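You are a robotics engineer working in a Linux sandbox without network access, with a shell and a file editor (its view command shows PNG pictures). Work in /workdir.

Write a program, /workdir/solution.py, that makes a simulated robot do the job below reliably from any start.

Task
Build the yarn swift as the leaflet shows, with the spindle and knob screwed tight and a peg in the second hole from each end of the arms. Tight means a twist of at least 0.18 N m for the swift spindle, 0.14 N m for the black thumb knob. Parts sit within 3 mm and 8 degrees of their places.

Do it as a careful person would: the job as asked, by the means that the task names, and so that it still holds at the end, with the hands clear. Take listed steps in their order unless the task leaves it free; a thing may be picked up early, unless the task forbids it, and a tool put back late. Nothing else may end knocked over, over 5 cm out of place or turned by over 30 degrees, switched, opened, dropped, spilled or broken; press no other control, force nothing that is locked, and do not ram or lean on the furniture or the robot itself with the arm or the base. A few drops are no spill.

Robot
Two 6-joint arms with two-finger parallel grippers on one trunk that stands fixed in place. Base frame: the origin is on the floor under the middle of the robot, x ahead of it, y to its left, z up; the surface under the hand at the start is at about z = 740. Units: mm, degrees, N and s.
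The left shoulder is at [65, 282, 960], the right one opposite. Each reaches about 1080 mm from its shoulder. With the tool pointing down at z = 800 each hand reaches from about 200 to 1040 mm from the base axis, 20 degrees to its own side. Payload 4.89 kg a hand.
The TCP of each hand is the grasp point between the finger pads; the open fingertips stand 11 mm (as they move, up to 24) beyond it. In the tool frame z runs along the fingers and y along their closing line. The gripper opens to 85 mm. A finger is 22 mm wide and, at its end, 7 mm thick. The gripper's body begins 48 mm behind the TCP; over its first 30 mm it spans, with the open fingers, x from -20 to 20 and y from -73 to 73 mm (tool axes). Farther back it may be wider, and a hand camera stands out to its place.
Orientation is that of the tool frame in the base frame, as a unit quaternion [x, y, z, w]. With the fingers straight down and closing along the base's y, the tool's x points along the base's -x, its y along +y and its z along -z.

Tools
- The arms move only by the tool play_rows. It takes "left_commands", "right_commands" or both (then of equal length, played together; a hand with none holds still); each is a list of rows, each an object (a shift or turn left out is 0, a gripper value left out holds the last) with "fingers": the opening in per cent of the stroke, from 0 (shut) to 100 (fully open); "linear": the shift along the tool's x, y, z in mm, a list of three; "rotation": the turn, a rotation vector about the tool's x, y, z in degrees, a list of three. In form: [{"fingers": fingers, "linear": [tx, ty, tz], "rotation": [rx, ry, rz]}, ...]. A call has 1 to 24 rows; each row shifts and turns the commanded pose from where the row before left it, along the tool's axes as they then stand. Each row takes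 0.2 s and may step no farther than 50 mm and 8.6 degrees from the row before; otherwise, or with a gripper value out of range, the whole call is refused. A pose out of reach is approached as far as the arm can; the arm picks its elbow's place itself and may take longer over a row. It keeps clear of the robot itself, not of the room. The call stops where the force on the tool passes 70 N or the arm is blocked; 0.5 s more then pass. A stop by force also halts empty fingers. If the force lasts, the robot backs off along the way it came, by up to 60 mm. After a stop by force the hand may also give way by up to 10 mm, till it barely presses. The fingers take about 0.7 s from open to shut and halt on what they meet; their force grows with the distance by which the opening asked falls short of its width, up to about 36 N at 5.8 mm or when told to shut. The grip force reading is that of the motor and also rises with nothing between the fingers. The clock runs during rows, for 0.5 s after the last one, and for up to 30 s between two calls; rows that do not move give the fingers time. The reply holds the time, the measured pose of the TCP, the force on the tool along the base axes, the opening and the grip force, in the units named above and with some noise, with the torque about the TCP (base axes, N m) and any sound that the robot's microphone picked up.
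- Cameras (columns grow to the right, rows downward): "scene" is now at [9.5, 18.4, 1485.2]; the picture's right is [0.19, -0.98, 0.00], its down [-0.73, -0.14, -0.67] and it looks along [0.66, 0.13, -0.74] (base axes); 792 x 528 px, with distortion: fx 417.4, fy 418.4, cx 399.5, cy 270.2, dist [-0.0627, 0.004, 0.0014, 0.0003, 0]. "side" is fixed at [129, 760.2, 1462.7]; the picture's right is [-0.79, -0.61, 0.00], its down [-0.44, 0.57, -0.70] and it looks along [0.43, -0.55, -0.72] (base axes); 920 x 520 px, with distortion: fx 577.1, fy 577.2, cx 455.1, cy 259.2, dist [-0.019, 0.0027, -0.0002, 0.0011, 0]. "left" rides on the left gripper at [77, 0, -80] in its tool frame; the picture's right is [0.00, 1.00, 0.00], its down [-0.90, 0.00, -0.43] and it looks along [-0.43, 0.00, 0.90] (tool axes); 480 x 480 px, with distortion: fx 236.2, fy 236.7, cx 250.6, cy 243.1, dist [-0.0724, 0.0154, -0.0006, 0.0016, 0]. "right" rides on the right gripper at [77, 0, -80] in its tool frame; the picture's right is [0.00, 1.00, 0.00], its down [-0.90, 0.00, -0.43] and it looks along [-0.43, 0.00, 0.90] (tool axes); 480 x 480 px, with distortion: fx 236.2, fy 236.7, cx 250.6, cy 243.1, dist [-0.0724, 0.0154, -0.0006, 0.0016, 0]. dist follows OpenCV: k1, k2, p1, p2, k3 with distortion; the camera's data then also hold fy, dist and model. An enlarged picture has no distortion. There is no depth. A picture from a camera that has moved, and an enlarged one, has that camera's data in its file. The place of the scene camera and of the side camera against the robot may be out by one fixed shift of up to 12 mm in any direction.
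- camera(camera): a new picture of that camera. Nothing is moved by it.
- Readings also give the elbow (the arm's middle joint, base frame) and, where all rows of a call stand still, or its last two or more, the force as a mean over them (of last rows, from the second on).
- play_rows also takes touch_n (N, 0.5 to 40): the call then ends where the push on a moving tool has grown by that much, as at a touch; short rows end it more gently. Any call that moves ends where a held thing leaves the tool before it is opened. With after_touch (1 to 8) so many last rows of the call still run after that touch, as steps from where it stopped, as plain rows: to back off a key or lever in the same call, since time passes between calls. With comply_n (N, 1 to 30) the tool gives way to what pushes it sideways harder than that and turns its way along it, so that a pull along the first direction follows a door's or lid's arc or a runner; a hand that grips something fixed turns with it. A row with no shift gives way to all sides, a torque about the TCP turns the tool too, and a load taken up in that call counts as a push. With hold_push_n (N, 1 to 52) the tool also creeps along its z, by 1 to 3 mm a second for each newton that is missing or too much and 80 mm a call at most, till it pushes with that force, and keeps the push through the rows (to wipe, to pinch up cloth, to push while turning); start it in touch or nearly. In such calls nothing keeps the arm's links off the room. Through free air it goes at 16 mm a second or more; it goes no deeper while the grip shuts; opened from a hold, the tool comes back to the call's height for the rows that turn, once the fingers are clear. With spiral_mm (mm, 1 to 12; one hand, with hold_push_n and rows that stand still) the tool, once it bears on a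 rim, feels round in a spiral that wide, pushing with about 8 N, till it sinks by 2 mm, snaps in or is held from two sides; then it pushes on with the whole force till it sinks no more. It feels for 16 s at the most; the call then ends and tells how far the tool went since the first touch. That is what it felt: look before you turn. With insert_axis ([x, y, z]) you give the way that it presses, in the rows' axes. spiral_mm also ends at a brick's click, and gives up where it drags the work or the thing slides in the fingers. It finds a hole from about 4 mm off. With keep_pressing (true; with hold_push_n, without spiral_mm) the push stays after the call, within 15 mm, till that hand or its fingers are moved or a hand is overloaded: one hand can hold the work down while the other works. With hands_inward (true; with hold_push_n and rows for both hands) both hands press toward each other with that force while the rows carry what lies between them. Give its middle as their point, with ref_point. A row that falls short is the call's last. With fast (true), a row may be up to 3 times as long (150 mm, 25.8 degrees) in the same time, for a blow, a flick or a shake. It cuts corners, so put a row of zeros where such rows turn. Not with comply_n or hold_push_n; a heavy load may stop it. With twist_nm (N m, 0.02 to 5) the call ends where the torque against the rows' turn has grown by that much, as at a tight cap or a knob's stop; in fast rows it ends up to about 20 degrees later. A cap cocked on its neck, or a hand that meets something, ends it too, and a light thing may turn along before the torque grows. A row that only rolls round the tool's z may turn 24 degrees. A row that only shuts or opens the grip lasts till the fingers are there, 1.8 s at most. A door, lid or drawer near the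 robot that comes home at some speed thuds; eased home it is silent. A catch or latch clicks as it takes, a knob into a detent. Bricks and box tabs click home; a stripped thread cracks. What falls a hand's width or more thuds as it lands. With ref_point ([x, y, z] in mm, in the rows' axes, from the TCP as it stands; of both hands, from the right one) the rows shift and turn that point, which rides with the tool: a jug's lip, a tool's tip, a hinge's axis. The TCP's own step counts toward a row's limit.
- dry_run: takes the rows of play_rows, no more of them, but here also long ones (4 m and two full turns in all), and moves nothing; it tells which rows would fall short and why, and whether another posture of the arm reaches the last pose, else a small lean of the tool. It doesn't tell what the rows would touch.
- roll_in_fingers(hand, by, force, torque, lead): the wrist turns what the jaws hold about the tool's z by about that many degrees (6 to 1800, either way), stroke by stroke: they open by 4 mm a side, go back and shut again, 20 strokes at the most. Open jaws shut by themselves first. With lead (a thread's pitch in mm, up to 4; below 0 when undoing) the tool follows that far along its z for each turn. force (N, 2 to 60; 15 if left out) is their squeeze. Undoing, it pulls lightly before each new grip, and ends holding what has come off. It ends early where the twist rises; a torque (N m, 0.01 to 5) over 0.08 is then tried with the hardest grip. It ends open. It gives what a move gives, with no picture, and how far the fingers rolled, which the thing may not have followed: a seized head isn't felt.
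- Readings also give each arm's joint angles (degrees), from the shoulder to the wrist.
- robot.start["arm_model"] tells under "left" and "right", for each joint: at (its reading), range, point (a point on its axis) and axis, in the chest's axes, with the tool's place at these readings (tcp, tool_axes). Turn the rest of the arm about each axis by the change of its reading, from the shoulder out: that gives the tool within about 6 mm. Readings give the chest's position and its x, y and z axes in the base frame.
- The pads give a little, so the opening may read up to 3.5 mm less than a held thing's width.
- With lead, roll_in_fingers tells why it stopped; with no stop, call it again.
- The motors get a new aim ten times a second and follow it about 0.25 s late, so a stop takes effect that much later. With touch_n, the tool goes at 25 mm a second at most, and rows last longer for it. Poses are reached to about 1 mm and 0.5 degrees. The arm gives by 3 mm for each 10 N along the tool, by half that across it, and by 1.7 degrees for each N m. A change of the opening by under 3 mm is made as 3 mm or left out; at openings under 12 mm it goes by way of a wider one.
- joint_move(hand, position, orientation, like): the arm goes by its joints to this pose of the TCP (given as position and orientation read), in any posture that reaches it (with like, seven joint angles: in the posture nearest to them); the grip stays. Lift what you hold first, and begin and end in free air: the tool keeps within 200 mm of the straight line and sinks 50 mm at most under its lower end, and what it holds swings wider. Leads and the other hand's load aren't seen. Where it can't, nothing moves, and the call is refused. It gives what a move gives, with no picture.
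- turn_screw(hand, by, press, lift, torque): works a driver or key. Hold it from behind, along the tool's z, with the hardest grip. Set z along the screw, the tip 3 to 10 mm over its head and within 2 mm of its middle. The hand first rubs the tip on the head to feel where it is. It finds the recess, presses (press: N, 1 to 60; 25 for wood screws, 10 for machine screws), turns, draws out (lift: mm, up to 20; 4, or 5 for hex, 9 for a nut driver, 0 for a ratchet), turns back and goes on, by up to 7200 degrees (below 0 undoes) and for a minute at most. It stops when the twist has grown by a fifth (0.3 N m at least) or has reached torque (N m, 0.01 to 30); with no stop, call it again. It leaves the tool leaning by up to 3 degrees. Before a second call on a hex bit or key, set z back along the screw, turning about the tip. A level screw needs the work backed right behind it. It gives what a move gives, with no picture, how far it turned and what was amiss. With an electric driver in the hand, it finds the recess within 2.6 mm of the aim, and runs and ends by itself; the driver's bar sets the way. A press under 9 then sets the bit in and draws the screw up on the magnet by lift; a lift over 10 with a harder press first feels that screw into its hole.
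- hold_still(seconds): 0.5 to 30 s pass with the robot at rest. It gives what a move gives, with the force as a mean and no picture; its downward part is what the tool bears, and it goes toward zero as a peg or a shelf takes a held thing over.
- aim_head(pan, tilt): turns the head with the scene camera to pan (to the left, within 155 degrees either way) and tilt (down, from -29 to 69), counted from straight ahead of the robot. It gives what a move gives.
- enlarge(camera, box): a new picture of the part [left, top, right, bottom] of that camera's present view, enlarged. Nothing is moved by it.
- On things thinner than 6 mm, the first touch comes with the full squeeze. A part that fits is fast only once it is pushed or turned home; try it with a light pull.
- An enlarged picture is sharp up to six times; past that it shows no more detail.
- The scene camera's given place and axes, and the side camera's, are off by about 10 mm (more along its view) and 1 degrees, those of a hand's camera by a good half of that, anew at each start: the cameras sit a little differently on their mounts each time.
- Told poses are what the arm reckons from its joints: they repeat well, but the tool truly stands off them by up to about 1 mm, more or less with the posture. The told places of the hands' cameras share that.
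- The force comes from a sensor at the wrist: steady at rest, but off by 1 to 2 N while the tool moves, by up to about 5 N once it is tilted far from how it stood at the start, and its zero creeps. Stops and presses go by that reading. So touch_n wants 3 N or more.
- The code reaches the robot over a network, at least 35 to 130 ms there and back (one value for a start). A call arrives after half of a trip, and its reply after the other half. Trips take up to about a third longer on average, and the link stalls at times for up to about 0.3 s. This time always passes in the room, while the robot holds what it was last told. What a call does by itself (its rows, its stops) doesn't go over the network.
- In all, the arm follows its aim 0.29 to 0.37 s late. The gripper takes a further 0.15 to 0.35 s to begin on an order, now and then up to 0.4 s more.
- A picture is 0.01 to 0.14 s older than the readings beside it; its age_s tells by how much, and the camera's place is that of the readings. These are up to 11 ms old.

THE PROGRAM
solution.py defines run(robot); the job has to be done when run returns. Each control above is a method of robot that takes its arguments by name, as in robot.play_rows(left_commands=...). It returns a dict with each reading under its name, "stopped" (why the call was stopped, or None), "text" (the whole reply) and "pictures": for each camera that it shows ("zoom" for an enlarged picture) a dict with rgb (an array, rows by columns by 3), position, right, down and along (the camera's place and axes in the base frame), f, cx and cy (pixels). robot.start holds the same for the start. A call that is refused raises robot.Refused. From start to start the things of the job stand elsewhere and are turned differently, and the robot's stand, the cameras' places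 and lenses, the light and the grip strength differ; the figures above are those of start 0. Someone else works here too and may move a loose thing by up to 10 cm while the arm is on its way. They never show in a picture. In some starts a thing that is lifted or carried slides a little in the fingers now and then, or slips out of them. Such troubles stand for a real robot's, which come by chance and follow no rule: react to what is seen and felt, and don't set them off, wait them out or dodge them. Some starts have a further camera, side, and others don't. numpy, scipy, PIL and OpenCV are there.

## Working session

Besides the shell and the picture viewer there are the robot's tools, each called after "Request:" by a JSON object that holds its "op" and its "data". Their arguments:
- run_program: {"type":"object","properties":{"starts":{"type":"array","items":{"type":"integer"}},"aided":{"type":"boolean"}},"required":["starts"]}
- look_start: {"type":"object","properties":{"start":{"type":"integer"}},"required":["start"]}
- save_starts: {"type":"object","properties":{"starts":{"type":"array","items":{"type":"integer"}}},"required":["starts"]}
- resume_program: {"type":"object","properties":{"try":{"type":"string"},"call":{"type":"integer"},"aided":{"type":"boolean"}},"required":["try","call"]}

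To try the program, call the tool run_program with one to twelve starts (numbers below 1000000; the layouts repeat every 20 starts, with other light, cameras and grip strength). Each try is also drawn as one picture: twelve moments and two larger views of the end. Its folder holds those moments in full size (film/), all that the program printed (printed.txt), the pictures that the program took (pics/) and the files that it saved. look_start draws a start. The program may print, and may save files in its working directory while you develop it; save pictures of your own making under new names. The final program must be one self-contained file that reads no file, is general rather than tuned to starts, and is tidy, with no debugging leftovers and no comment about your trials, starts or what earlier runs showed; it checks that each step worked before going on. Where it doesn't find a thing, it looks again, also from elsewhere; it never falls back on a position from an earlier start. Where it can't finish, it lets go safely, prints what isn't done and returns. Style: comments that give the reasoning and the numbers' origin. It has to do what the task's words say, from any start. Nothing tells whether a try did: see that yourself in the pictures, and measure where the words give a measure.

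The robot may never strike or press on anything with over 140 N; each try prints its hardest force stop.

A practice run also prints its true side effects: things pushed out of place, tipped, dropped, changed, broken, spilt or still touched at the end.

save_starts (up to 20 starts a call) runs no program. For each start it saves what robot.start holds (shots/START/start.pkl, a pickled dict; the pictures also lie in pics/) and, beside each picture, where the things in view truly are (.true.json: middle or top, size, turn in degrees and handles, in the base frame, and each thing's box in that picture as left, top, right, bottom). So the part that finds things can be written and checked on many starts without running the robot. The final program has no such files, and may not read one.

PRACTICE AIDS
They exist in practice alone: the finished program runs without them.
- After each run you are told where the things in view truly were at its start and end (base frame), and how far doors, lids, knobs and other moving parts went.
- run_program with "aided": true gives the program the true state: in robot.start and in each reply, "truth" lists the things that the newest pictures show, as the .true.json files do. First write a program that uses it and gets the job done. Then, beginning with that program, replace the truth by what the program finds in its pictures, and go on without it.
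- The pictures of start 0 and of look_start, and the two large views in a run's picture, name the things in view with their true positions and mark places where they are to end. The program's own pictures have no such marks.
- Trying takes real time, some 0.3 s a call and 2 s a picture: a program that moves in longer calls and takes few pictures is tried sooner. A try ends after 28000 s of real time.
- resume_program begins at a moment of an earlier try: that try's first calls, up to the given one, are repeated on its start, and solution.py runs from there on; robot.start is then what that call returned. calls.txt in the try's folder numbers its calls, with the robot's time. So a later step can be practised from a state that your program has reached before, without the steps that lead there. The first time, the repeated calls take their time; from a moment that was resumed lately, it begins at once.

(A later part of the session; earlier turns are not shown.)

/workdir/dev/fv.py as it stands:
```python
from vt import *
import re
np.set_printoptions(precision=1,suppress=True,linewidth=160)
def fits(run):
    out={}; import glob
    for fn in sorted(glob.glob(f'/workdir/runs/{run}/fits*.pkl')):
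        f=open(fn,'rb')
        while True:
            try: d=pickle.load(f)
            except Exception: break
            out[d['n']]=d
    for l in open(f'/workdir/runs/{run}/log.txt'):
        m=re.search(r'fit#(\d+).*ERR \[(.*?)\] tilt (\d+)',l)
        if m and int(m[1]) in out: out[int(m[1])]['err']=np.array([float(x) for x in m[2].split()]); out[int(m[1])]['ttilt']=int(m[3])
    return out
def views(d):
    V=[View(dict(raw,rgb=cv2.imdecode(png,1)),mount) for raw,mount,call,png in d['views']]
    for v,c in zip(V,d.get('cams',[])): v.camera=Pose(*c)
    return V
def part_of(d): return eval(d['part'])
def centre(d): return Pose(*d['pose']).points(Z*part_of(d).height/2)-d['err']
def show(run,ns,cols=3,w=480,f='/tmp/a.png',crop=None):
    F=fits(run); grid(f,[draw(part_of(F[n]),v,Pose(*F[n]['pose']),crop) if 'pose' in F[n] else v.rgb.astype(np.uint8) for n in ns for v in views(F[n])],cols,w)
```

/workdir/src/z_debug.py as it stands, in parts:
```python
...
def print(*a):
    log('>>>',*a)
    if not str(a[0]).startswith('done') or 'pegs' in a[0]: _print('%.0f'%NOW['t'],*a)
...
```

```bash
cd /workdir; cut -c1-220 runs/021_start11/log.txt
```

```text
1097.8 c7 up off [-0.5  0.6 51. ] F [-0.1 -0.3 -0.1] w 15.5 pale t0 y-50 dark t0 y40 | [772, 222, 866] t0 [593, 239, 866] t0 [755, 42, 933] t1
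1111.5 c21 step 1.5
1111.5 c21 [[ 0.1  0.1  0.3  0.3  0.1  0.3  0.   0.1  0.3  0.2  0.   0.3  0.3  0.3]
 [ 0.  -0.2 -0.2 -0.2 -0.1 -0.1 -0.1 -0.1 -0.2 -0.1 -0.1 -0.4 -0.3 -0.1]
 [ 0.4  0.4  0.8  0.2  0.6  0.4  0.9  0.1  0.6  0.1  0.5  0.4  0.8  0. ]]
1118.3 c28 step -3
1118.3 c28 [[ 0.1  0.  -0.3 -0.1 -0.2 -0.1 -0.2]
 [-0.2 -0.2  1.   0.7  1.   0.8  0.9]
 [ 0.2  0.1  0.1  0.2  0.3  0.3  0.3]]
1130.0 c40 step 0.6
1130.0 c40 [[ 0.   0.   0.   0.1  0.1  0.1  0.1  0.   0.1  0.3  0.3  0.1]
 [ 0.  -0.2 -0.2  0.  -0.2 -0.2 -0.1 -0.1 -0.2 -0.2 -0.2 -0.4]
 [ 0.5  0.   0.7 -0.1 -0.1  0.5  0.   0.7  0.1 -0.4  0.3 -0.1]]
1136.8 c47 side [1. 0. 0.]
1136.8 c47 [[ 0.   0.   0.   0.   0.   1.   1. ]
 [ 0.   0.   0.   0.   0.   0.3  0.4]
 [ 0.1  0.1  0.1  0.1  0.1 -0.1  0. ]]
1143.6 c54 side [-1. -0. -0.]
1143.6 c54 [[ 0.   0.   0.  -1.  -1.  -1.  -1. ]
 [ 0.   0.   0.  -0.3 -0.3 -0.3 -0.3]
 [ 0.   0.   0.  -0.1 -0.2 -0.2 -0.2]]
1150.4 c61 side [0. 1. 0.]
1150.4 c61 [[ 0.   0.   0.   0.  -0.1  0.   0. ]
 [ 0.   0.   0.   0.   1.2  1.1  1.2]
 [ 0.   0.   0.   0.   0.3  0.3  0.3]]
1157.2 c68 side [-0. -1. -0.]
1157.2 c68 [[ 0.   0.   0.   0.   0.3  0.3  0.3]
 [-0.1 -0.1 -0.1  0.  -1.2 -1.2 -1.2]
 [ 0.   0.   0.   0.  -0.4 -0.4 -0.4]]
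1171.1 c78 still
1171.1 c78 [[ 0.3  0.3  0.3  0.3  0.3  0.3  0.3  0.3  0.3  0.3]
 [-1.1 -1.2 -1.1 -1.2 -1.1 -1.2 -1.2 -1.1 -1.1 -1.2]
 [-0.4 -0.4 -0.4 -0.4 -0.4 -0.4 -0.4 -0.4 -0.4 -0.4]
 [ 0.3  0.3  0.5  0.4  0.3  0.1  0.4  0.2  0.4  0.2]
 [-0.3 -0.2 -0.3 -0.4 -0.1 -0.3 -0.2 -0.2 -0.2 -0.3]
 [ 0.7  0.6  0.6  0.6  0.6  0.5  0.7  0.8  0.8  0.8]]
1181.9 c84 down off [  0.6   0.1 -16.2] F [ 0.3 -0.2  1.2] w 15.5 pale t0 y-50 dark t0 y40 | [772, 222, 866] t0 [593, 239, 866] t0 [756, 42, 866] t1
1183.5 c86 released 1 off [  0.6   0.1 -16.2] F [ 0.2 -0.2  1.4] w 23.9 pale t0 y-50 dark t0 y40 | [772, 222, 866] t0 [593, 239, 866] t0 [756, 42, 866] t0
1186.0 c89 raised off [  0.6   0.  -15.2] F [ 0.4 -0.3  1. ] w 15.5 pale t0 y-50 dark t0 y40 | [772, 222, 866] t0 [593, 239, 866] t0 [756, 42, 867] t0
1187.4 c91 released 1 off [  0.6   0.  -15.1] F [ 0.3 -0.2  1. ] w 23.9 pale t0 y-50 dark t0 y40 | [772, 222, 866] t0 [593, 239, 866] t0 [756, 42, 866] t0
1189.9 c94 raised off [  0.4  -0.2 -13.9] F [ 0.5 -0.2  0.9] w 15.5 pale t0 y-50 dark t0 y40 | [772, 222, 866] t0 [593, 239, 866] t0 [756, 42, 867] t0
1191.4 c96 released 1 off [  0.4  -0.2 -13.9] F [ 0.4 -0.3  0.9] w 23.9 pale t0 y-50 dark t0 y40 | [772, 222, 866] t0 [593, 239, 866] t0 [756, 42, 866] t0
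1194.1 c99 raised off [  0.5   0.  -13. ] F [ 0.3 -0.5  0.8] w 15.2 pale t0 y-50 dark t0 y40 | [772, 222, 866] t0 [593, 239, 866] t0 [756, 42, 867] t0
1195.5 c101 released 2 off [  0.5   0.  -12.9] F [ 0.5 -0.3  0.8] w 23.9 pale t0 y-50 dark t0 y40 | [772, 222, 866] t0 [593, 239, 866] t0 [756, 41, 866] t0
1198.2 c104 raised off [  0.6  -0.1 -11.6] F [ 0.4 -0.7  0.3] w 15.2 pale t0 y-50 dark t0 y40 | [772, 222, 866] t0 [593, 239, 866] t0 [756, 42, 867] t1
1199.7 c106 released 2 off [  0.6  -0.2 -11.5] F [ 0.7 -0.7  0.5] w 23.9 pale t0 y-50 dark t0 y40 | [772, 222, 866] t0 [593, 239, 866] t0 [756, 41, 866] t0
1202.3 c109 raised off [ 0.7 -0.3 -9.1] F [ 0.6 -0.3  0.3] w 15.2 pale t0 y-51 dark t0 y40 | [772, 222, 866] t0 [593, 239, 866] t0 [756, 42, 868] t1
1203.8 c111 released 2 off [ 0.7 -0.3 -9. ] F [ 0.6 -0.2  0.3] w 23.9 pale t0 y-51 dark t0 y40 | [772, 222, 866] t0 [593, 239, 866] t0 [756, 41, 866] t0
1206.7 c114 raised off [ 0.7 -0.1 -7. ] F [0.5 0.  0.3] w 14.9 pale t0 y-51 dark t0 y40 | [772, 222, 866] t0 [593, 239, 866] t0 [756, 41, 868] t1
1208.2 c116 released 3 off [ 0.7 -0.1 -7. ] F [0.5 0.1 0.4] w 23.9 pale t0 y-51 dark t0 y40 | [772, 222, 866] t0 [593, 239, 866] t0 [756, 41, 866] t0
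1211.2 c119 raised off [ 0.7 -0.3 -4.5] F [-0.2 -0.3  0. ] w 14.9 pale t0 y-51 dark t0 y40 | [772, 222, 866] t0 [593, 239, 866] t0 [756, 41, 869] t1
1212.7 c121 released 3 off [ 0.7 -0.3 -4.5] F [-0.1 -0.5  0.4] w 24.5 pale t0 y-50 dark t0 y40 | [772, 222, 866] t0 [593, 239, 866] t0 [756, 41, 866] t0
1215.7 c124 raised off [ 0.6 -0.2 -1.5] F [ 0.7 -0.3  0.3] w 16.7 pale t0 y-51 dark t0 y40 | [772, 222, 866] t0 [593, 239, 866] t0 [756, 41, 869] t1
1217.2 c126 released 3 off [ 0.6 -0.2 -1.4] F [ 0.5 -0.3  0.2] w 23.6 pale t0 y-51 dark t0 y40 | [772, 222, 866] t0 [593, 239, 866] t0 [756, 41, 866] t0
1220.1 c129 raised off [ 0.7 -0.3  1.6] F [ 0.4 -0.6 -0.3] w 16.7 pale t0 y-51 dark t0 y40 | [772, 222, 866] t0 [593, 239, 866] t0 [756, 41, 869] t1
1221.9 c131 released 4 off [ 0.7 -0.3  1.6] F [ 0.3 -0.7  0. ] w 23.6 pale t0 y-51 dark t0 y40 | [772, 222, 866] t0 [593, 239, 866] t0 [756, 41, 866] t0
1225.2 c134 raised off [ 0.5 -0.7  5.6] F [ 0.5 -0.2 -0.1] w 17.1 pale t0 y-51 dark t0 y40 | [772, 222, 866] t0 [593, 239, 866] t0 [756, 41, 870] t1
1226.7 c136 released 4 off [ 0.5 -0.7  5.6] F [ 0.4 -0.3 -0.1] w 23.6 pale t0 y-51 dark t0 y40 | [772, 222, 866] t0 [593, 239, 866] t0 [756, 41, 866] t0
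1229.7 c139 raised off [ 0.5 -0.3  9.3] F [0.2 0.  0.1] w 16.7 pale t0 y-51 dark t0 y40 | [772, 222, 866] t0 [593, 239, 866] t0 [756, 41, 870] t1
1231.2 c141 released 4 off [ 0.5 -0.4  9.3] F [ 0.3 -0.3  0.1] w 24.5 pale t0 y-51 dark t0 y40 | [773, 222, 866] t0 [593, 239, 866] t0 [756, 41, 866] t0
1234.5 c144 raised off [ 0.6 -0.4 13.7] F [ 0.3 -0.3  0.1] w 16.7 pale t0 y-51 dark t0 y40 | [772, 222, 866] t0 [593, 239, 866] t0 [756, 41, 870] t1
1236.0 c146 released 6 off [ 0.6 -0.5 13.7] F [ 0.3 -0.4 -0.1] w 23.6 pale t0 y-51 dark t0 y40 | [773, 222, 866] t0 [593, 239, 866] t0 [756, 41, 866] t0
1239.4 c149 raised off [ 0.1  0.3 19.5] F [ 0.4 -0.3  0.4] w 16.7 pale t0 y-51 dark t0 y40 | [773, 222, 866] t0 [593, 239, 866] t0 [756, 42, 872] t1
1240.9 c151 released 6 off [ 0.1  0.3 19.5] F [ 0.4 -0.5  0.5] w 23.6 pale t0 y-51 dark t0 y40 | [773, 222, 866] t0 [593, 239, 866] t0 [756, 41, 866] t0
1244.4 c154 raised off [ 0.3  0.3 25.6] F [ 0.3 -0.4  0. ] w 17.1 pale t0 y-51 dark t0 y40 | [773, 222, 866] t0 [593, 239, 866] t0 [756, 42, 872] t1
1246.4 c156 released 6 off [ 0.3  0.2 25.6] F [ 0.5 -0.3  0.2] w 23.6 pale t0 y-51 dark t0 y40 | [773, 222, 866] t0 [593, 239, 866] t0 [756, 41, 866] t0
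1249.8 c159 raised off [-0.1  0.2 31.5] F [ 0.4 -0.5  0. ] w 17.1 pale t0 y-51 dark t0 y40 | [773, 222, 866] t0 [593, 239, 866] t0 [755, 41, 872] t1
1249.8 c159 real 262.4252874851227 cpu 0.72599026
```

```bash
cd /workdir
cd dev; python3 - <<'EOF'
from fv import *
for run in ('017_start3','017_start11'):
    F=fits(run); last=None
    for n,d in F.items():
        y={k:t['yaw'] for k in ('notched','pale','spindle','knob') for t in d['truth'] if k in t['name'].split()}
        if n<97 and y!=last: print(run,n,d['who'],d.get('part'),y)
        last=y
EOF
awk '$1>300 && $1<700' ../runs/017_start11/log.txt | cut -c1-150 | grep -v "   spot" | grep -v "touch_n" | grep -v bring
```

```text
017_start3 1 survey None {'notched': -32.0, 'pale': 3.0, 'spindle': -86.0, 'knob': -13.0}
017_start3 11 is_seated NOTCHED_FOOT {'notched': -44.0, 'pale': 3.0, 'spindle': -86.0, 'knob': -13.0}
017_start3 26 measure_grip SPINDLE.bare {'notched': -44.0, 'pale': 3.0, 'spindle': -85.0, 'knob': -13.0}
017_start3 30 is_seated SPINDLE {'notched': -44.0, 'pale': 3.0, 'spindle': 155.0, 'knob': -13.0}
017_start3 31 check SPINDLE {'notched': -62.0, 'pale': 3.0, 'spindle': -96.0, 'knob': -13.0}
017_start3 32 is_seated SPINDLE {'notched': -62.0, 'pale': 3.0, 'spindle': -110.0, 'knob': -13.0}
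017_start3 50 measure_grip PALE_ARM {'notched': -62.0, 'pale': -44.0, 'spindle': -110.0, 'knob': -13.0}
017_start3 53 is_seated PALE_ARM {'notched': -62.0, 'pale': -45.0, 'spindle': -110.0, 'knob': -13.0}
017_start3 72 is_seated DARK_ARM {'notched': -62.0, 'pale': -44.0, 'spindle': -110.0, 'knob': -13.0}
017_start3 86 measure_grip KNOB {'notched': -62.0, 'pale': -44.0, 'spindle': -110.0, 'knob': 107.0}
017_start3 89 is_seated KNOB {'notched': -62.0, 'pale': -45.0, 'spindle': -110.0, 'knob': -133.0}
017_start3 90 check KNOB {'notched': -62.0, 'pale': -45.0, 'spindle': -111.0, 'knob': 127.0}
017_start3 91 is_seated KNOB {'notched': -64.0, 'pale': -59.0, 'spindle': -125.0, 'knob': 92.0}
017_start11 1 survey None {'notched': -4.0, 'pale': 6.0, 'spindle': -97.0, 'knob': -3.0}
017_start11 11 is_seated NOTCHED_FOOT {'notched': -45.0, 'pale': 6.0, 'spindle': -97.0, 'knob': -3.0}
017_start11 21 measure_grip SPINDLE.bare {'notched': -45.0, 'pale': 6.0, 'spindle': -98.0, 'knob': -3.0}
017_start11 26 is_seated SPINDLE {'notched': -45.0, 'pale': 6.0, 'spindle': 140.0, 'knob': -3.0}
017_start11 27 check SPINDLE {'notched': -47.0, 'pale': 6.0, 'spindle': 65.0, 'knob': -3.0}
017_start11 28 check SPINDLE {'notched': -47.0, 'pale': 6.0, 'spindle': -66.0, 'knob': -3.0}
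017_start11 29 check SPINDLE {'notched': -69.0, 'pale': 6.0, 'spindle': -120.0, 'knob': -3.0}
017_start11 30 is_seated SPINDLE {'notched': -74.0, 'pale': 6.0, 'spindle': -145.0, 'knob': -3.0}
017_start11 54 measure_grip PALE_ARM {'notched': -74.0, 'pale': -45.0, 'spindle': -145.0, 'knob': -3.0}
017_start11 75 measure_grip KNOB {'notched': -74.0, 'pale': -45.0, 'spindle': -145.0, 'knob': 117.0}
017_start11 78 is_seated KNOB {'notched': -74.0, 'pale': -45.0, 'spindle': -145.0, 'knob': -123.0}
017_start11 79 check KNOB {'notched': -74.0, 'pale': -45.0, 'spindle': -145.0, 'knob': 137.0}
017_start11 80 is_seated KNOB {'notched': -75.0, 'pale': -50.0, 'spindle': -150.0, 'knob': 112.0}
 302.4 c186        r {'twist_nm': 0.07}  p [671.1 136.6 816.4] yaw -120.0 F [-1.7 -0.8  1.6] Tz 0.04 w 8.1
 310.8 c190        r {'twist_nm': 0.07} STOP p [671.8 136.5 815.8] yaw 118.8 F [ 0.4 -0.2  1.4] Tz -0.04 w 8.1
 318.1 c196   fit#27 check spindle q 0.71 [671.6 137.2 742. ] tilt 0.0 yaw 0.0 d [-0.2  0.6  0. ] | ERR [ 0.6  0.2 -1. ] tilt 0
 330.7 c202        r {}  p [671.4 129.6 793.8] yaw 89.9 F [-1.2  0.6 -0.1] Tz -0.08 w 41.5
 332.1 c203        r {}  p [671.4 129.6 793.8] yaw 89.9 F [-1.1  0.8 -0.3] Tz -0.07 w 41.5
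 333.4 c204        r {}  p [671.4 129.6 793.8] yaw 89.9 F [-1.2  0.6 -0.2] Tz -0.07 w 41.5
 334.8 c205        r {}  p [671.4 129.6 793.8] yaw 89.9 F [-1.2  0.7 -0.2] Tz -0.08 w 41.5
 337.1 c206   shut w 26.0 [671.4 129.6 793.9]
 338.6 c207        r {}  p [671.4 129.7 793.9] yaw 89.9 F [-2.2 -2.1  3.8] Tz -0.09 w 26.0
 340.2 c208        r {}  p [671.4 129.7 793.9] yaw 89.9 F [-3.1 -2.4  7.7] Tz -0.10 w 26.0
 342.0 c209        r {}  p [670.8 129.6 794. ] yaw 84.0 F [-3.2 -1.9  7.9] Tz -0.05 w 26.0
 343.8 c210        r {}  p [670.2 129.8 793.9] yaw 77.8 F [-3.  -2.2 10.1] Tz -0.05 w 26.0
 345.6 c211        r {}  p [669.3 130.  793.9] yaw 71.7 F [-3.3 -2.5  9.4] Tz -0.07 w 26.0
 347.3 c212        r {}  p [668.4 130.3 793.8] yaw 65.8 F [-4.  -1.8  9.5] Tz -0.08 w 26.0
 349.1 c213        r {}  p [667.7 130.7 793.8] yaw 59.8 F [-2.5 -3.   8.7] Tz -0.10 w 26.0
 350.9 c214        r {}  p [667.  131.4 793.8] yaw 53.8 F [-2.8 -2.   8.9] Tz -0.11 w 26.0
 352.6 c215        r {}  p [666.5 131.9 793.9] yaw 47.9 F [-2.5 -2.8  8.6] Tz -0.15 w 26.0
 354.4 c216        r {}  p [666.  132.4 793.6] yaw 41.8 F [-3.7 -2.2 11.3] Tz -0.12 w 26.0
 356.2 c217        r {}  p [665.8 133.3 793.6] yaw 35.7 F [-1.5 -3.1  9.5] Tz -0.12 w 26.0
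 358.0 c218        r {}  p [665.1 133.9 793.4] yaw 30.1 F [-2.1 -1.8  9.8] Tz -0.14 w 26.0
 359.8 c219        r {}  p [665.  134.7 793.4] yaw 23.8 F [-1.9 -2.9  9.7] Tz -0.15 w 26.0
 361.5 c220        r {}  p [664.6 135.4 793.5] yaw 18.0 F [-1.9 -2.6 10. ] Tz -0.12 w 26.0
 363.3 c221        r {}  p [664.6 136.5 793.4] yaw 11.8 F [-1.7 -1.7  8.9] Tz -0.14 w 25.7
 365.1 c222        r {}  p [664.3 137.3 793.5] yaw 6.3 F [-2.2 -1.2  9.7] Tz -0.10 w 25.7
 366.9 c223        r {}  p [664.5 138.2 793.5] yaw 0.1 F [-1.  -2.3  9.9] Tz -0.09 w 25.7
 368.8 c224        r {}  p [664.3 138.8 793.4] yaw -5.8 F [-1.6 -0.8  9.1] Tz -0.12 w 25.7
 370.6 c225        r {}  p [664.6 139.7 793.5] yaw -12.0 F [-1.  -0.5 10.2] Tz -0.08 w 25.7
 372.3 c226        r {}  p [664.8 140.3 793.4] yaw -17.8 F [-0.5 -1.2  9.9] Tz -0.09 w 25.7
 374.1 c227        r {}  p [665.  141.1 793.4] yaw -24.0 F [-1.  -2.  10.2] Tz -0.11 w 25.7
 375.9 c228        r {}  p [665.4 141.8 793.2] yaw -30.2 F [-0.7 -1.5 10.1] Tz -0.04 w 25.7
 377.7 c229        r {}  p [665.9 142.4 793.4] yaw -36.0 F [-0.9 -1.4 11.3] Tz -0.04 w 25.7
 379.4 c230        r {}  p [666.4 143.  793.2] yaw -42.2 F [-1.7 -2.6 10.5] Tz -0.02 w 25.7
 387.1 c235 >>> the spindle is not tight yet
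 388.4 c237   fit#28 check spindle q 0.73 [672.  138.1 742. ] tilt 0.0 yaw 0.0 d [0.4 0.9 0. ] | ERR [-0.   0.1  0. ] tilt 0
 402.8 c243        r {'twist_nm': 0.07} STOP p [671.4 137.8 818.2] yaw 84.4 F [-0.6 -1.7  1.9] Tz 0.05 w 7.8
 409.2 c247        r {'twist_nm': 0.07} STOP p [672.  138.4 816.8] yaw 124.7 F [-1.1 -0.7  1.1] Tz 0.03 w 8.1
 416.6 c253   fit#29 check spindle q 0.73 [672.3 137.7 742. ] tilt 0.0 yaw 0.0 d [ 0.3 -0.5  0. ] | ERR [ 0.3 -0.3  0. ] tilt 0
 429.1 c259        r {}  p [672.4 130.1 793.8] yaw 90.1 F [-0.8  1.1  0.3] Tz -0.06 w 41.5
 430.5 c260        r {}  p [672.4 130.1 793.8] yaw 90.1 F [-0.9  1.2  0.2] Tz -0.06 w 41.5
 431.9 c261        r {}  p [672.4 130.1 793.8] yaw 90.1 F [-0.9  1.1  0.3] Tz -0.07 w 41.5
 433.3 c262        r {}  p [672.3 130.1 793.8] yaw 90.1 F [-0.8  1.3  0.5] Tz -0.06 w 41.5
 434.9 c263   shut w 26.0 [672.3 130.1 793.8]
 436.4 c264        r {}  p [672.5 130.4 793.8] yaw 90.1 F [-1.5 -0.8  3.6] Tz -0.19 w 26.0
 438.0 c265        r {}  p [672.8 130.6 793.9] yaw 90.2 F [-1.8 -1.4  7.8] Tz -0.13 w 26.0
 439.8 c266        r {}  p [672.3 130.9 793.8] yaw 84.6 F [-3.  -0.6  9.4] Tz 0.19 w 26.0
 441.6 c267        r {}  p [671.9 131.2 793.5] yaw 81.6 F [-2.7 -0.2  9. ] Tz 0.18 w 26.0
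 443.4 c268        r {}  p [671.5 131.7 793.3] yaw 78.6 F [-2.1  0.3  9.3] Tz 0.07 w 26.0
 445.1 c269        r {}  p [671.3 131.9 793.1] yaw 75.7 F [-2.1  0.1  9.2] Tz 0.00 w 25.7
 446.9 c270        r {}  p [670.9 132.  792.8] yaw 72.2 F [0.3 1.2 8.7] Tz -0.06 w 25.1
 448.7 c271        r {}  p [670.5 132.6 792.3] yaw 66.8 F [-2.7  2.7  9.4] Tz 0.15 w 25.1
 450.5 c272        r {}  p [670.3 132.8 792.2] yaw 64.2 F [-0.1  1.   9.1] Tz 0.17 w 25.1
 452.4 c273        r {}  p [670.1 133.1 792. ] yaw 60.9 F [-2.   1.6  8.7] Tz 0.09 w 25.7
 454.2 c274        r {}  p [669.8 133.  791.9] yaw 58.0 F [0.  2.7 8.9] Tz 0.18 w 25.7
 456.0 c275        r {}  p [669.7 133.4 791.7] yaw 54.9 F [-1.9  0.9  9.3] Tz 0.16 w 25.7
 457.8 c276        r {}  p [669.  133.2 791.4] yaw 51.6 F [0.2 2.9 8.6] Tz 0.10 w 26.0
 459.7 c277        r {}  p [668.9 133.6 791.2] yaw 49.0 F [-0.6  0.2  9.4] Tz 0.08 w 26.0
 461.5 c278        r {}  p [668.5 133.8 791. ] yaw 45.8 F [-1.5  2.4  7.3] Tz 0.07 w 26.0
 463.3 c279        r {}  p [668.3 134.  790.8] yaw 42.6 F [-1.6  3.8  7.5] Tz 0.00 w 26.0
 465.0 c280        r {}  p [668.2 134.5 790.5] yaw 39.6 F [-1.   1.   7.8] Tz -0.02 w 25.7
 466.8 c281        r {}  p [667.7 134.8 790. ] yaw 33.4 F [-0.4  2.7  6.4] Tz -0.03 w 25.1
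 468.6 c282        r {}  p [667.6 134.9 789.7] yaw 27.5 F [-1.3  1.8  5.9] Tz 0.10 w 25.1
 470.4 c283        r {}  p [667.5 135.4 789.7] yaw 24.8 F [-0.8  2.1  5.8] Tz 0.12 w 25.1
 472.2 c284        r {}  p [667.2 135.5 789.9] yaw 21.9 F [-0.2  3.2  6.1] Tz 0.20 w 25.1
 474.0 c285        r {}  p [667.4 136.  790. ] yaw 18.9 F [-0.6  1.2  5.6] Tz 0.21 w 25.1
 475.8 c286        r {}  p [667.5 136.5 790. ] yaw 16.1 F [1.9 3.  4.9] Tz 0.29 w 25.7
 486.0 c295   fit#30 is_seated spindle q 0.54 [674.8 138.5 741.7] tilt 0.0 yaw 0.0 d [ 2.5  0.9 -3.3] | ERR [ 0.8 -0.5 -0.3] tilt 0
 486.0 c295 >>> the spindle is tight at 0.29 N m
 486.0 c295 >>> done: screw in the spindle
 492.6 c299   survey#31 right [ 745.5 -172.2 1069.2]
 498.2 c303   fit#32 inspect spacer q 0.85 [ 596.1 -125.7  746.6] tilt 0.3 yaw 0.0 d [ 0.9 -0.5  2.6] | ERR [0.1 0.3 0.6] tilt 0
 498.2 c303   grasp spacer [ 596.2 -125.7  746. ] tilt 0.0 yaw 0.0 tool yaw 0 lean 0 open 50 clear 10.7
 502.7 c306   fit#33 pick spacer q 0.82 [ 596.4 -126.   746. ] tilt 0.0 yaw 0.0 d [ 0.2 -0.3  0. ] | ERR [ 0.4 -0.   0. ] tilt 0
 509.0 c310   shut w 34.1 [ 596.2 -126.6  775.2]
 513.6 c313   fit#34 measure_grip spacer q 0.60 [719.9 138.6 873.8] tilt 0.4 yaw 0.0 d [-0.3 -0.6  0. ] | ERR [ 0.9 -0.5 -0.2] tilt 0
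 513.6 c313   held [-0.  -0.  29.2] axis [ 0.3 -0.4]
 513.6 c314   fit#35 check spindle q 0.69 [674.6 138.7 742. ] tilt 0.0 yaw 0.0 d [-0.2  0.2  0. ] | ERR [ 0.6 -0.3  0. ] tilt 0
 513.6 c315   fit#36 aim rod's tip q 0.55 [674.7 138.7 850. ] tilt 0.0 yaw 0.0 d [ 0.1 -0.   0. ] | ERR [ 0.7 -0.3]
 533.6 c329   fit#37 is_seated spacer q 0.47 [674.9 138.4 779.6] tilt 0.0 yaw 0.0 d [ 0.3 -0.4 -3.4] | ERR [ 0.9 -0.6 -0.4] tilt 0
 533.6 c329 >>> done: slide on the spacer
 539.3 c333   survey#38 right [ 743.7 -171.1 1070.6]
 544.9 c337   fit#39 inspect nylon ring q 0.83 [591.9 -63.6 746.2] tilt 0.3 yaw 0.2 d [ 1.4 -1.3  3.7] | ERR [ 0.9 -0.6  0.7] tilt 0
 544.9 c337   grasp nylon ring [591.8 -63.6 746. ] tilt 0.0 yaw 0.2 tool yaw 0 lean 0 open 58 clear 28.3
 549.3 c340   fit#40 pick nylon ring q 0.88 [592.1 -64.1 746. ] tilt 0.0 yaw 0.2 d [ 0.2 -0.5  0. ] | ERR [ 1.1 -1.1  0.5] tilt 0
 556.0 c344   shut w 41.9 [592.  -63.9 769.7]
 561.4 c348   fit#41 measure_grip nylon ring q 0.65 [719.3 139.4 873.5] tilt 1.1 yaw 0.2 d [ 0.9 -0.1 -0.8] | ERR [ 1.2 -0.5 -1. ] tilt 0
 561.4 c348   held [-1.  -0.2 24.5] axis [0.6 0.4]
 561.4 c349   fit#42 check spacer q 0.50 [675.  138.2 780. ] tilt 0.0 yaw 0.0 d [ 0.  -0.1  0. ] | ERR [ 1.  -0.8  0. ] tilt 0
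 561.4 c350   fit#43 aim rod's tip q 0.54 [674.9 138.5 850. ] tilt 0.0 yaw 0.0 d [-0.1  0.2  0. ] | ERR [ 0.9 -0.5]
 580.0 c364   fit#44 is_seated nylon ring q 0.61 [673.7 138.6 801.9] tilt 0.0 yaw 0.0 d [-1.3  0.3 -3.1] | ERR [ 0.7 -0.4  0.4] tilt 0
 580.0 c364 >>> done: slide on the nylon ring
 590.2 c368   survey#45 left [ 750.6  556.9 1140.6]
 595.0 c372   fit#46 inspect pale arm q 0.74 [759.  622.1 744.6] tilt 6.4 yaw 6.0 d [ 0.8 -1.  -0.1] | ERR [-1.   0.1  0.5] tilt 7 dyaw -0.0
 595.0 c372   grasp pale arm [759.  622.1 744.6] tilt 6.4 yaw 6.0 tool yaw 6 lean 6 open 46 clear 56.8
 598.3 c375   fit#47 pick pale arm q 0.72 [759.1 622.6 744.6] tilt 6.4 yaw 6.0 d [0.1 0.5 0. ] | ERR [-0.8  0.6  0.5] tilt 7 dyaw -0.0
 607.3 c381   shut w 34.1 [795.  628.7 769.7]
 608.9 c382   STOPPED stopped in row 4 (left hand): the held thing left the tool; the commanded pose is now the measured one
 608.9 c382 >>> the pale arm slipped out of the fingers; starting this step again
 616.2 c387   survey#48 left [ 794.5  629.  1069.6]
 622.2 c391   fit#49 inspect pale arm q 0.74 [759.7 621.1 744.7] tilt 6.9 yaw 5.9 d [ 0.6 -1.6 -0.7] | ERR [-1.3  0.2  0.7] tilt 8 dyaw -0.1
 622.2 c391   fit#50 inspect pale arm q 0.74 [759.7 621.1 744.8] tilt 7.2 yaw 5.9 d [ 0.7 -1.2 -0.7] | ERR [-1.3  0.2  0.7] tilt 8 dyaw -0.1
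 622.2 c391   fit#51 inspect pale arm q 0.74 [759.7 621.1 744.8] tilt 7.1 yaw 5.9 d [ 0.7 -1.2 -0.7] | ERR [-1.3  0.2  0.7] tilt 8 dyaw -0.1
 622.2 c391   fit#52 inspect pale arm q 0.74 [759.7 621.1 744.8] tilt 7.1 yaw 5.9 d [ 0.7 -1.2 -0.7] | ERR [-1.3  0.2  0.7] tilt 8 dyaw -0.1
 622.2 c391   grasp pale arm [759.7 621.1 744.8] tilt 7.1 yaw 5.9 tool yaw 6 lean 7 open 46 clear 56.0
 628.9 c394   fit#53 pick pale arm q 0.74 [759.8 621.7 744.8] tilt 7.1 yaw 5.9 d [0.1 0.7 0. ] | ERR [-1.2  0.8  0.7] tilt 8 dyaw -0.1
 637.1 c399   shut w 34.1 [794.8 628.6 769.4]
 642.9 c402   fit#54 measure_grip pale arm q 0.58 [713.3 176.9 875. ] tilt 0.6 yaw -44.7 d [ 0.1  0.  -0. ] | ERR [-0.7  1.   0. ] tilt 0 dyaw 0.3
 642.9 c402   held [35.1 -0.1 25.4] axis [0.3 0.4]
 642.9 c403   fit#55 check nylon ring q 0.51 [672.9 139.4 802. ] tilt 0.0 yaw 0.0 d [-0.8  0.8  0. ] | ERR [-0.1  0.4  0.5] tilt 0
 642.9 c404   fit#56 aim rod's tip q 0.47 [673.2 139.9 850. ] tilt 0.0 yaw -45.1 d [0.3 0.6 0. ] | ERR [0.2 0.9]
 664.2 c418   fit#57 is_seated pale arm q 0.55 [672.7 140.2 811.3] tilt 0.4 yaw -45.0 d [-0.1  0.8 -2.7] | ERR [-0.2  1.2  0.3] tilt 0 dyaw -0.0
 664.2 c418 >>> done: slide on the pale arm
 669.9 c422   survey#58 left [ 743.5  488.9 1141. ]
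 674.1 c426   fit#59 inspect dark arm q 0.75 [744.4 491.1 746. ] tilt 3.0 yaw 0.1 d [0.8 0.9 1.2] | ERR [-0.6  0.6  0. ] tilt 0 dyaw 0.1
 674.1 c426   grasp dark arm [744.4 491.1 746. ] tilt 3.0 yaw 0.1 tool yaw 0 lean 3 open 46 clear 145.2
 677.5 c429   fit#60 pick dark arm q 0.75 [744.3 491.3 746. ] tilt 3.0 yaw -0.0 d [-0.2  0.2  0. ] | ERR [-0.7  0.8  0. ] tilt 0 dyaw -0.0
 684.0 c433   shut w 34.4 [780.5 489.6 772.3]
 690.0 c437   fit#61 measure_grip dark arm q 0.47 [634.8 178.7 875.2] tilt 0.5 yaw 44.9 d [-0.1  0.  -0.2] | ERR [-1.3  0.7  0.2] tilt 3 dyaw -0.1
 690.0 c437   held [36.2  0.2 26.6] axis [0.5 0.4]
 690.0 c438   fit#62 check pale arm q 0.62 [672.9 139.7 811. ] tilt 0.0 yaw -44.9 d [ 0.2 -0.4  0. ] | ERR [-0.1  0.7  0. ] tilt 0 dyaw 0.1
 690.0 c439   fit#63 aim rod's tip q 0.77 [672.7 139.9 850. ] tilt 0.0 yaw 45.1 d [-0.3  0.2  0. ] | ERR [-0.3  0.9]
```

```bash
cd /workdir && awk '$1>1172' runs/017_start11/log.txt | cut -c1-160 | grep -v bring | grep -v "inspect peg q 0.[0-4]" | uniq -f3 | head -90
```

```text
1172.3 c769   STOPPED stopped in row 12 (right hand): the held thing left the tool; the commanded pose is now the measured one
1172.3 c769   TEXT ['heard: thud']
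1172.3 c769 >>> the peg slipped out of the fingers; starting this step again
1180.2 c774     spot peg 800 ['0.20@597,10', '0.18@628,20']
1180.2 c774   survey#135 right [ 624.  -304.1 1070.6]
1180.2 c774     spot peg lying ['0.44@605,-239', '0.39@611,-247', '0.33@593,-220', '0.21@634,54', '0.20@682,51']
1185.5 c778   fit#137 inspect peg q 0.78 [ 576.6 -195.8  757.1] tilt 94.2 yaw -55.6 d [2.7 0.6 1.2] | ERR [ 0.4 -0.5  0.2] tilt 95
1185.5 c778   fit#139 inspect peg q 0.77 [ 576.6 -195.9  757.2] tilt 94.3 yaw -55.6 d [2.7 0.6 1.3] | ERR [ 0.4 -0.5  0.3] tilt 95
1190.8 c781     spot peg 800 ['0.48@614,-253', '0.46@597,-228', '0.23@626,15', '0.22@597,3', '0.19@615,55']
1190.8 c781   survey#140 right [ 632.2 -191.2 1070. ]
1190.8 c781   clear place [ 714. -130.  746.]
1190.8 c781   grasp peg [ 576.6 -195.8  757.1] tilt 94.2 yaw -55.6 tool yaw -56 lean 15 open 31.5 clear -0.5
1197.9 c785   fit#141 pick peg q 0.79 [ 576.7 -196.1  757.1] tilt 94.2 yaw -55.5 d [ 0.1 -0.2  0. ] | ERR [ 0.6 -0.6  0.2] tilt 95
1203.1 c789        r {'touch_n': 6}  p [ 627.5 -270.2  777.1] yaw -55.5 F [ 0.1 -0.3  0.4] Tz 0.01 w 31.9
1204.9 c790        r {'touch_n': 6}  p [ 626.1 -268.3  770.3] yaw -55.7 F [ 0.  -0.1  0.3] Tz 0.03 w 31.9
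1206.2 c791   shut w 13.9 [ 626.1 -268.3  770.3]
1215.0 c796        r {'touch_n': 5}  p [ 714.1 -163.6  784. ] yaw -90.0 F [-0.2  0.1  0.8] Tz 0.00 w 13.9
1218.5 c797        r {'touch_n': 4} STOP p [ 714.9 -163.5  774.6] yaw -90.0 F [0.2 0.1 0.3] Tz 0.00 w 13.9
1226.6 c802     spot peg 800 ['0.59@825,158', '0.26@810,135', '0.23@696,201', '0.22@842,182']
1226.6 c802   survey#142 right [ 714.  -130.4 1070. ]
1226.6 c802     spot peg lying ['0.51@714,-147', '0.44@821,303', '0.40@714,-147', '0.36@714,-116', '0.35@812,292']
1235.4 c810   fit#145 inspect peg q 0.70 [715.6 -80.  753.3] tilt 88.8 yaw -90.4 d [ 2.6 14.2 -2.1] | ERR [ 0.2  0.  -0.5] tilt 89
1235.4 c810   fit#147 inspect peg q 0.70 [715.6 -80.  753.3] tilt 88.7 yaw -90.4 d [ 2.6 14.2 -2.2] | ERR [ 0.2  0.  -0.5] tilt 89
1235.4 c810   grasp peg [715.6 -80.  753.3] tilt 88.7 yaw -90.4 tool yaw -90 lean 52 open 31.5 clear 14.0
1244.2 c814   fit#148 pick peg q 0.84 [715.3 -80.5 753.3] tilt 88.7 yaw -90.3 d [-0.2 -0.5  0. ] | ERR [ 0.  -0.5 -0.5] tilt 89
1248.4 c817        r {'touch_n': 6}  p [ 714.9 -163.5  775. ] yaw -90.2 F [-2.1  0.9 -1.4] Tz -0.25 w 31.6
1250.2 c818        r {'touch_n': 6}  p [ 714.8 -158.4  770.7] yaw -90.2 F [-1.5  1.3 -1.4] Tz -0.23 w 31.6
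1252.0 c819   shut w 14.3 [ 714.8 -158.5  770.6]
1257.3 c822   STOPPED stopped in row 5 (right hand): the held thing left the tool; the commanded pose is now the measured one
1257.3 c822   TEXT ['heard: thud']
1257.3 c822 >>> the peg slipped out of the fingers; starting this step again
1259.8 c825   fit#149 peg_is_in peg q 0.14 [783.7  90.8 814.2] tilt 0.6 yaw 0.4 d [ 1.3 -0.8  1.2] | ERR [ 101.3 -177.2    1.2] tilt 0
1259.8 c825 >>> the peg is not in its place
1265.6 c828     spot peg 800 ['0.23@680,211', '0.17@598,-13', '0.17@633,37', '0.15@623,7']
1265.6 c828   survey#150 right [ 723.7 -115.9 1070. ]
1265.6 c828     spot peg lying ['0.50@717,-115', '0.50@825,309', '0.39@718,-115', '0.36@815,296', '0.32@714,-82']
1270.3 c832   fit#152 inspect peg q 0.77 [709.5 -48.5 753.9] tilt 88.9 yaw -82.9 d [-0.5 14.  -1.8] | ERR [ 0.1 -0.1 -0.1] tilt 89
1270.3 c832   fit#154 inspect peg q 0.77 [709.6 -48.5 753.9] tilt 88.9 yaw -82.9 d [-0.4 14.1 -1.9] | ERR [ 0.1 -0.1 -0.1] tilt 89
1274.5 c835     spot peg 800 ['0.28@622,60', '0.26@612,20', '0.20@628,-7']
1274.5 c835   survey#155 right [ 632.8 -191.6 1069.3]
1274.5 c835   clear place [ 634. -162.  746.]
1274.5 c835   grasp peg [709.5 -48.5 753.9] tilt 88.9 yaw -82.9 tool yaw -83 lean 0 open 31.5 clear 27.9
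1279.8 c838   fit#156 pick peg q 0.79 [709.3 -48.6 753.9] tilt 88.9 yaw -82.7 d [-0.2 -0.1  0. ] | ERR [ 0.  -0.1 -0.1] tilt 89
1283.0 c840        r {'touch_n': 6}  p [ 717.2 -108.5  779. ] yaw -83.1 F [ 0.3 -0.5  1.1] Tz 0.03 w 31.3
1284.7 c841        r {'touch_n': 6}  p [ 716.3 -108.   772.2] yaw -82.8 F [ 0.4 -0.6  1.3] Tz 0.00 w 31.3
1286.1 c842   shut w 15.2 [ 716.3 -108.   772.5]
1291.8 c845        r {'touch_n': 5}  p [ 633.7 -169.   781.7] yaw -90.2 F [ 0.1 -0.6  1.3] Tz 0.01 w 15.2
1295.4 c846        r {'touch_n': 4} STOP p [ 633.9 -169.1  772.3] yaw -90.2 F [0.2 0.1 1.6] Tz 0.03 w 15.2
1302.9 c851     spot peg 800 ['0.28@622,58', '0.26@612,20', '0.22@630,-7', '0.16@631,92']
1302.9 c851   survey#157 right [ 633.3 -162.1 1070. ]
1302.9 c851     spot peg lying ['0.51@633,-176', '0.41@633,-179', '0.34@620,46', '0.34@633,-146', '0.28@629,84']
1307.3 c855   fit#159 inspect peg q 0.76 [ 634.  -108.8  754. ] tilt 89.1 yaw -90.2 d [ 1.6 14.6 -2.1] | ERR [-0.2 -0.8  0.8] tilt 89
1307.3 c855   fit#161 inspect peg q 0.76 [ 633.9 -108.8  754. ] tilt 89.2 yaw -90.2 d [ 1.6 14.6 -2.1] | ERR [-0.2 -0.8  0.7] tilt 89
1307.3 c855   grasp peg [ 633.9 -108.8  754. ] tilt 89.2 yaw -90.2 tool yaw -90 lean 52 open 31.5 clear 36.4
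1316.1 c859   fit#162 pick peg q 0.86 [ 634.  -109.5  754. ] tilt 89.2 yaw -90.3 d [ 0.1 -0.7  0. ] | ERR [-0.2 -1.5  0.7] tilt 89
1319.2 c861        r {'touch_n': 6}  p [ 633.8 -192.8  775.7] yaw -90.2 F [-2.1  1.1 -1.3] Tz -0.27 w 31.3
1321.2 c862        r {'touch_n': 6}  p [ 634.1 -187.2  771.2] yaw -90.1 F [-1.6  1.  -1.6] Tz -0.19 w 31.3
1323.0 c863   shut w 14.3 [ 634.  -187.2  771.2]
1332.1 c867   fit#163 measure_grip peg q 0.58 [785.7  91.  853.3] tilt 0.7 yaw -0.6 d [ 2.7 -0.5 -1.7] | ERR [ 2.1 -0.8 -1.7] tilt 0
1332.1 c867   held [33.6 -0.8 74.6] axis [-34.5   0.3]
1332.1 c868   fit#164 aim peg hole q 0.12 [781.3  92.4 829. ] tilt 0.0 yaw 0.0 d [-1.1  0.8  0. ] | ERR [  4.6 -22.8]
1334.7 c870   fit#165 check pale arm q 0.28 [669.2 138.9 811. ] tilt 0.0 yaw -13.6 d [5.9 0.2 0. ] | ERR [17.2 -5.1  0. ] tilt 0 dyaw -89.6
1336.5 c872   fit#166 check pale arm q 0.38 [652.8 142.5 811. ] tilt 0.0 yaw -13.5 d [-10.6   3.8   0. ] | ERR [ 0.8 -1.5  0. ] tilt 0 dyaw -89.5
1338.7 c874   fit#167 measure_grip peg q 0.53 [775.5 114.1 853.4] tilt 1.2 yaw -0.2 d [-0.8  0.2  0.3] | ERR [ 1.6 -0.9 -1.6] tilt 1
1338.7 c874   held [34.1 -0.5 73.9] axis [-35.3   0.5]
1338.7 c875   fit#168 aim peg hole q 0.77 [776.9 114.5 829. ] tilt 0.0 yaw 0.0 d [-0.4  1.8  0. ] | ERR [ 0.2 -0.7]
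1338.7 c876   fit#169 watch peg hole q 0.46 [776.9 114.9 828.3] tilt 0.0 yaw 0.0 d [-0.   0.4 -0.7] | ERR [ 0.2 -0.3]
1338.7 c876   fit#170 watch peg q 0.54 [773.  114.1 854.3] tilt 1.5 yaw -0.2 d [-2.5 -0.   0.9] | ERR [-0.7 -0.9 -0.7] tilt 1
1338.7 c876   held [35.6 -0.5 71.7] axis [-35.5   0.5]
1347.1 c883        r {'touch_n': 3}  p [759.8 114.4 903.5] yaw -0.3 F [0.  1.7 0.7] Tz -0.21 w 14.3
1350.1 c886   fit#171 peg_is_in peg q 0.13 [780.  111.7 814.6] tilt 0.1 yaw 0.1 d [ 2.7 -1.   1.6] | ERR [-52.9  71.7 118.6] tilt 89
1350.1 c886 >>> the peg is not in its place
1354.1 c889     spot peg 800 ['0.67@795,275', '0.29@697,292', '0.28@693,324', '0.28@665,248', '0.27@604,-14']
1354.1 c889   survey#172 right [ 711.9   78.2 1070.5]
1354.1 c889     spot peg lying ['0.65@816,299', '0.64@829,40', '0.52@828,39', '0.51@811,294', '0.41@830,317']
1366.3 c900     spot peg 800 ['0.25@791,6', '0.25@622,53', '0.22@612,9']
1366.3 c900   survey#178 right [ 622.6 -186.6 1070.2]
1366.3 c900   clear place [ 630. -162.  746.]
1366.3 c900   grasp peg [785.9 261.6 747. ] tilt 88.3 yaw 51.8 tool yaw 52 lean 0 open 31.5 clear 6.0
1372.0 c904   fit#179 pick peg q 0.79 [785.7 262.1 747. ] tilt 88.3 yaw 51.6 d [-0.2  0.5  0. ] | ERR [ 0.6 -0.4 -0.5] tilt 89
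1379.4 c910 >>> the right arm cannot reach its pose; starting this step again
1385.1 c915     spot peg 800 ['0.68@795,274', '0.29@812,296', '0.29@635,117', '0.28@692,324', '0.28@697,293']
1385.1 c915   survey#180 right [ 711.6   77.4 1070.2]
1385.1 c915     spot peg lying ['0.66@815,299', '0.65@829,40', '0.53@828,39', '0.52@815,299', '0.41@829,317']
1397.7 c926     spot peg 800 ['0.26@621,51', '0.24@792,8', '0.22@612,8']
1397.7 c926   survey#186 right [ 624.4 -188.  1069.1]
1397.7 c926   clear place [ 630. -162.  746.]
1397.7 c926   grasp peg [786.3 261.8 746.5] tilt 88.3 yaw 51.7 tool yaw 52 lean 15 open 31.5 clear -15.4
1404.3 c930   fit#187 pick peg q 0.78 [785.6 262.  746.5] tilt 88.3 yaw 51.7 d [-0.7  0.2  0. ] | ERR [ 0.5 -0.4 -0.9] tilt 89
1408.7 c933 >>> the right arm cannot reach its pose; starting this step again
```

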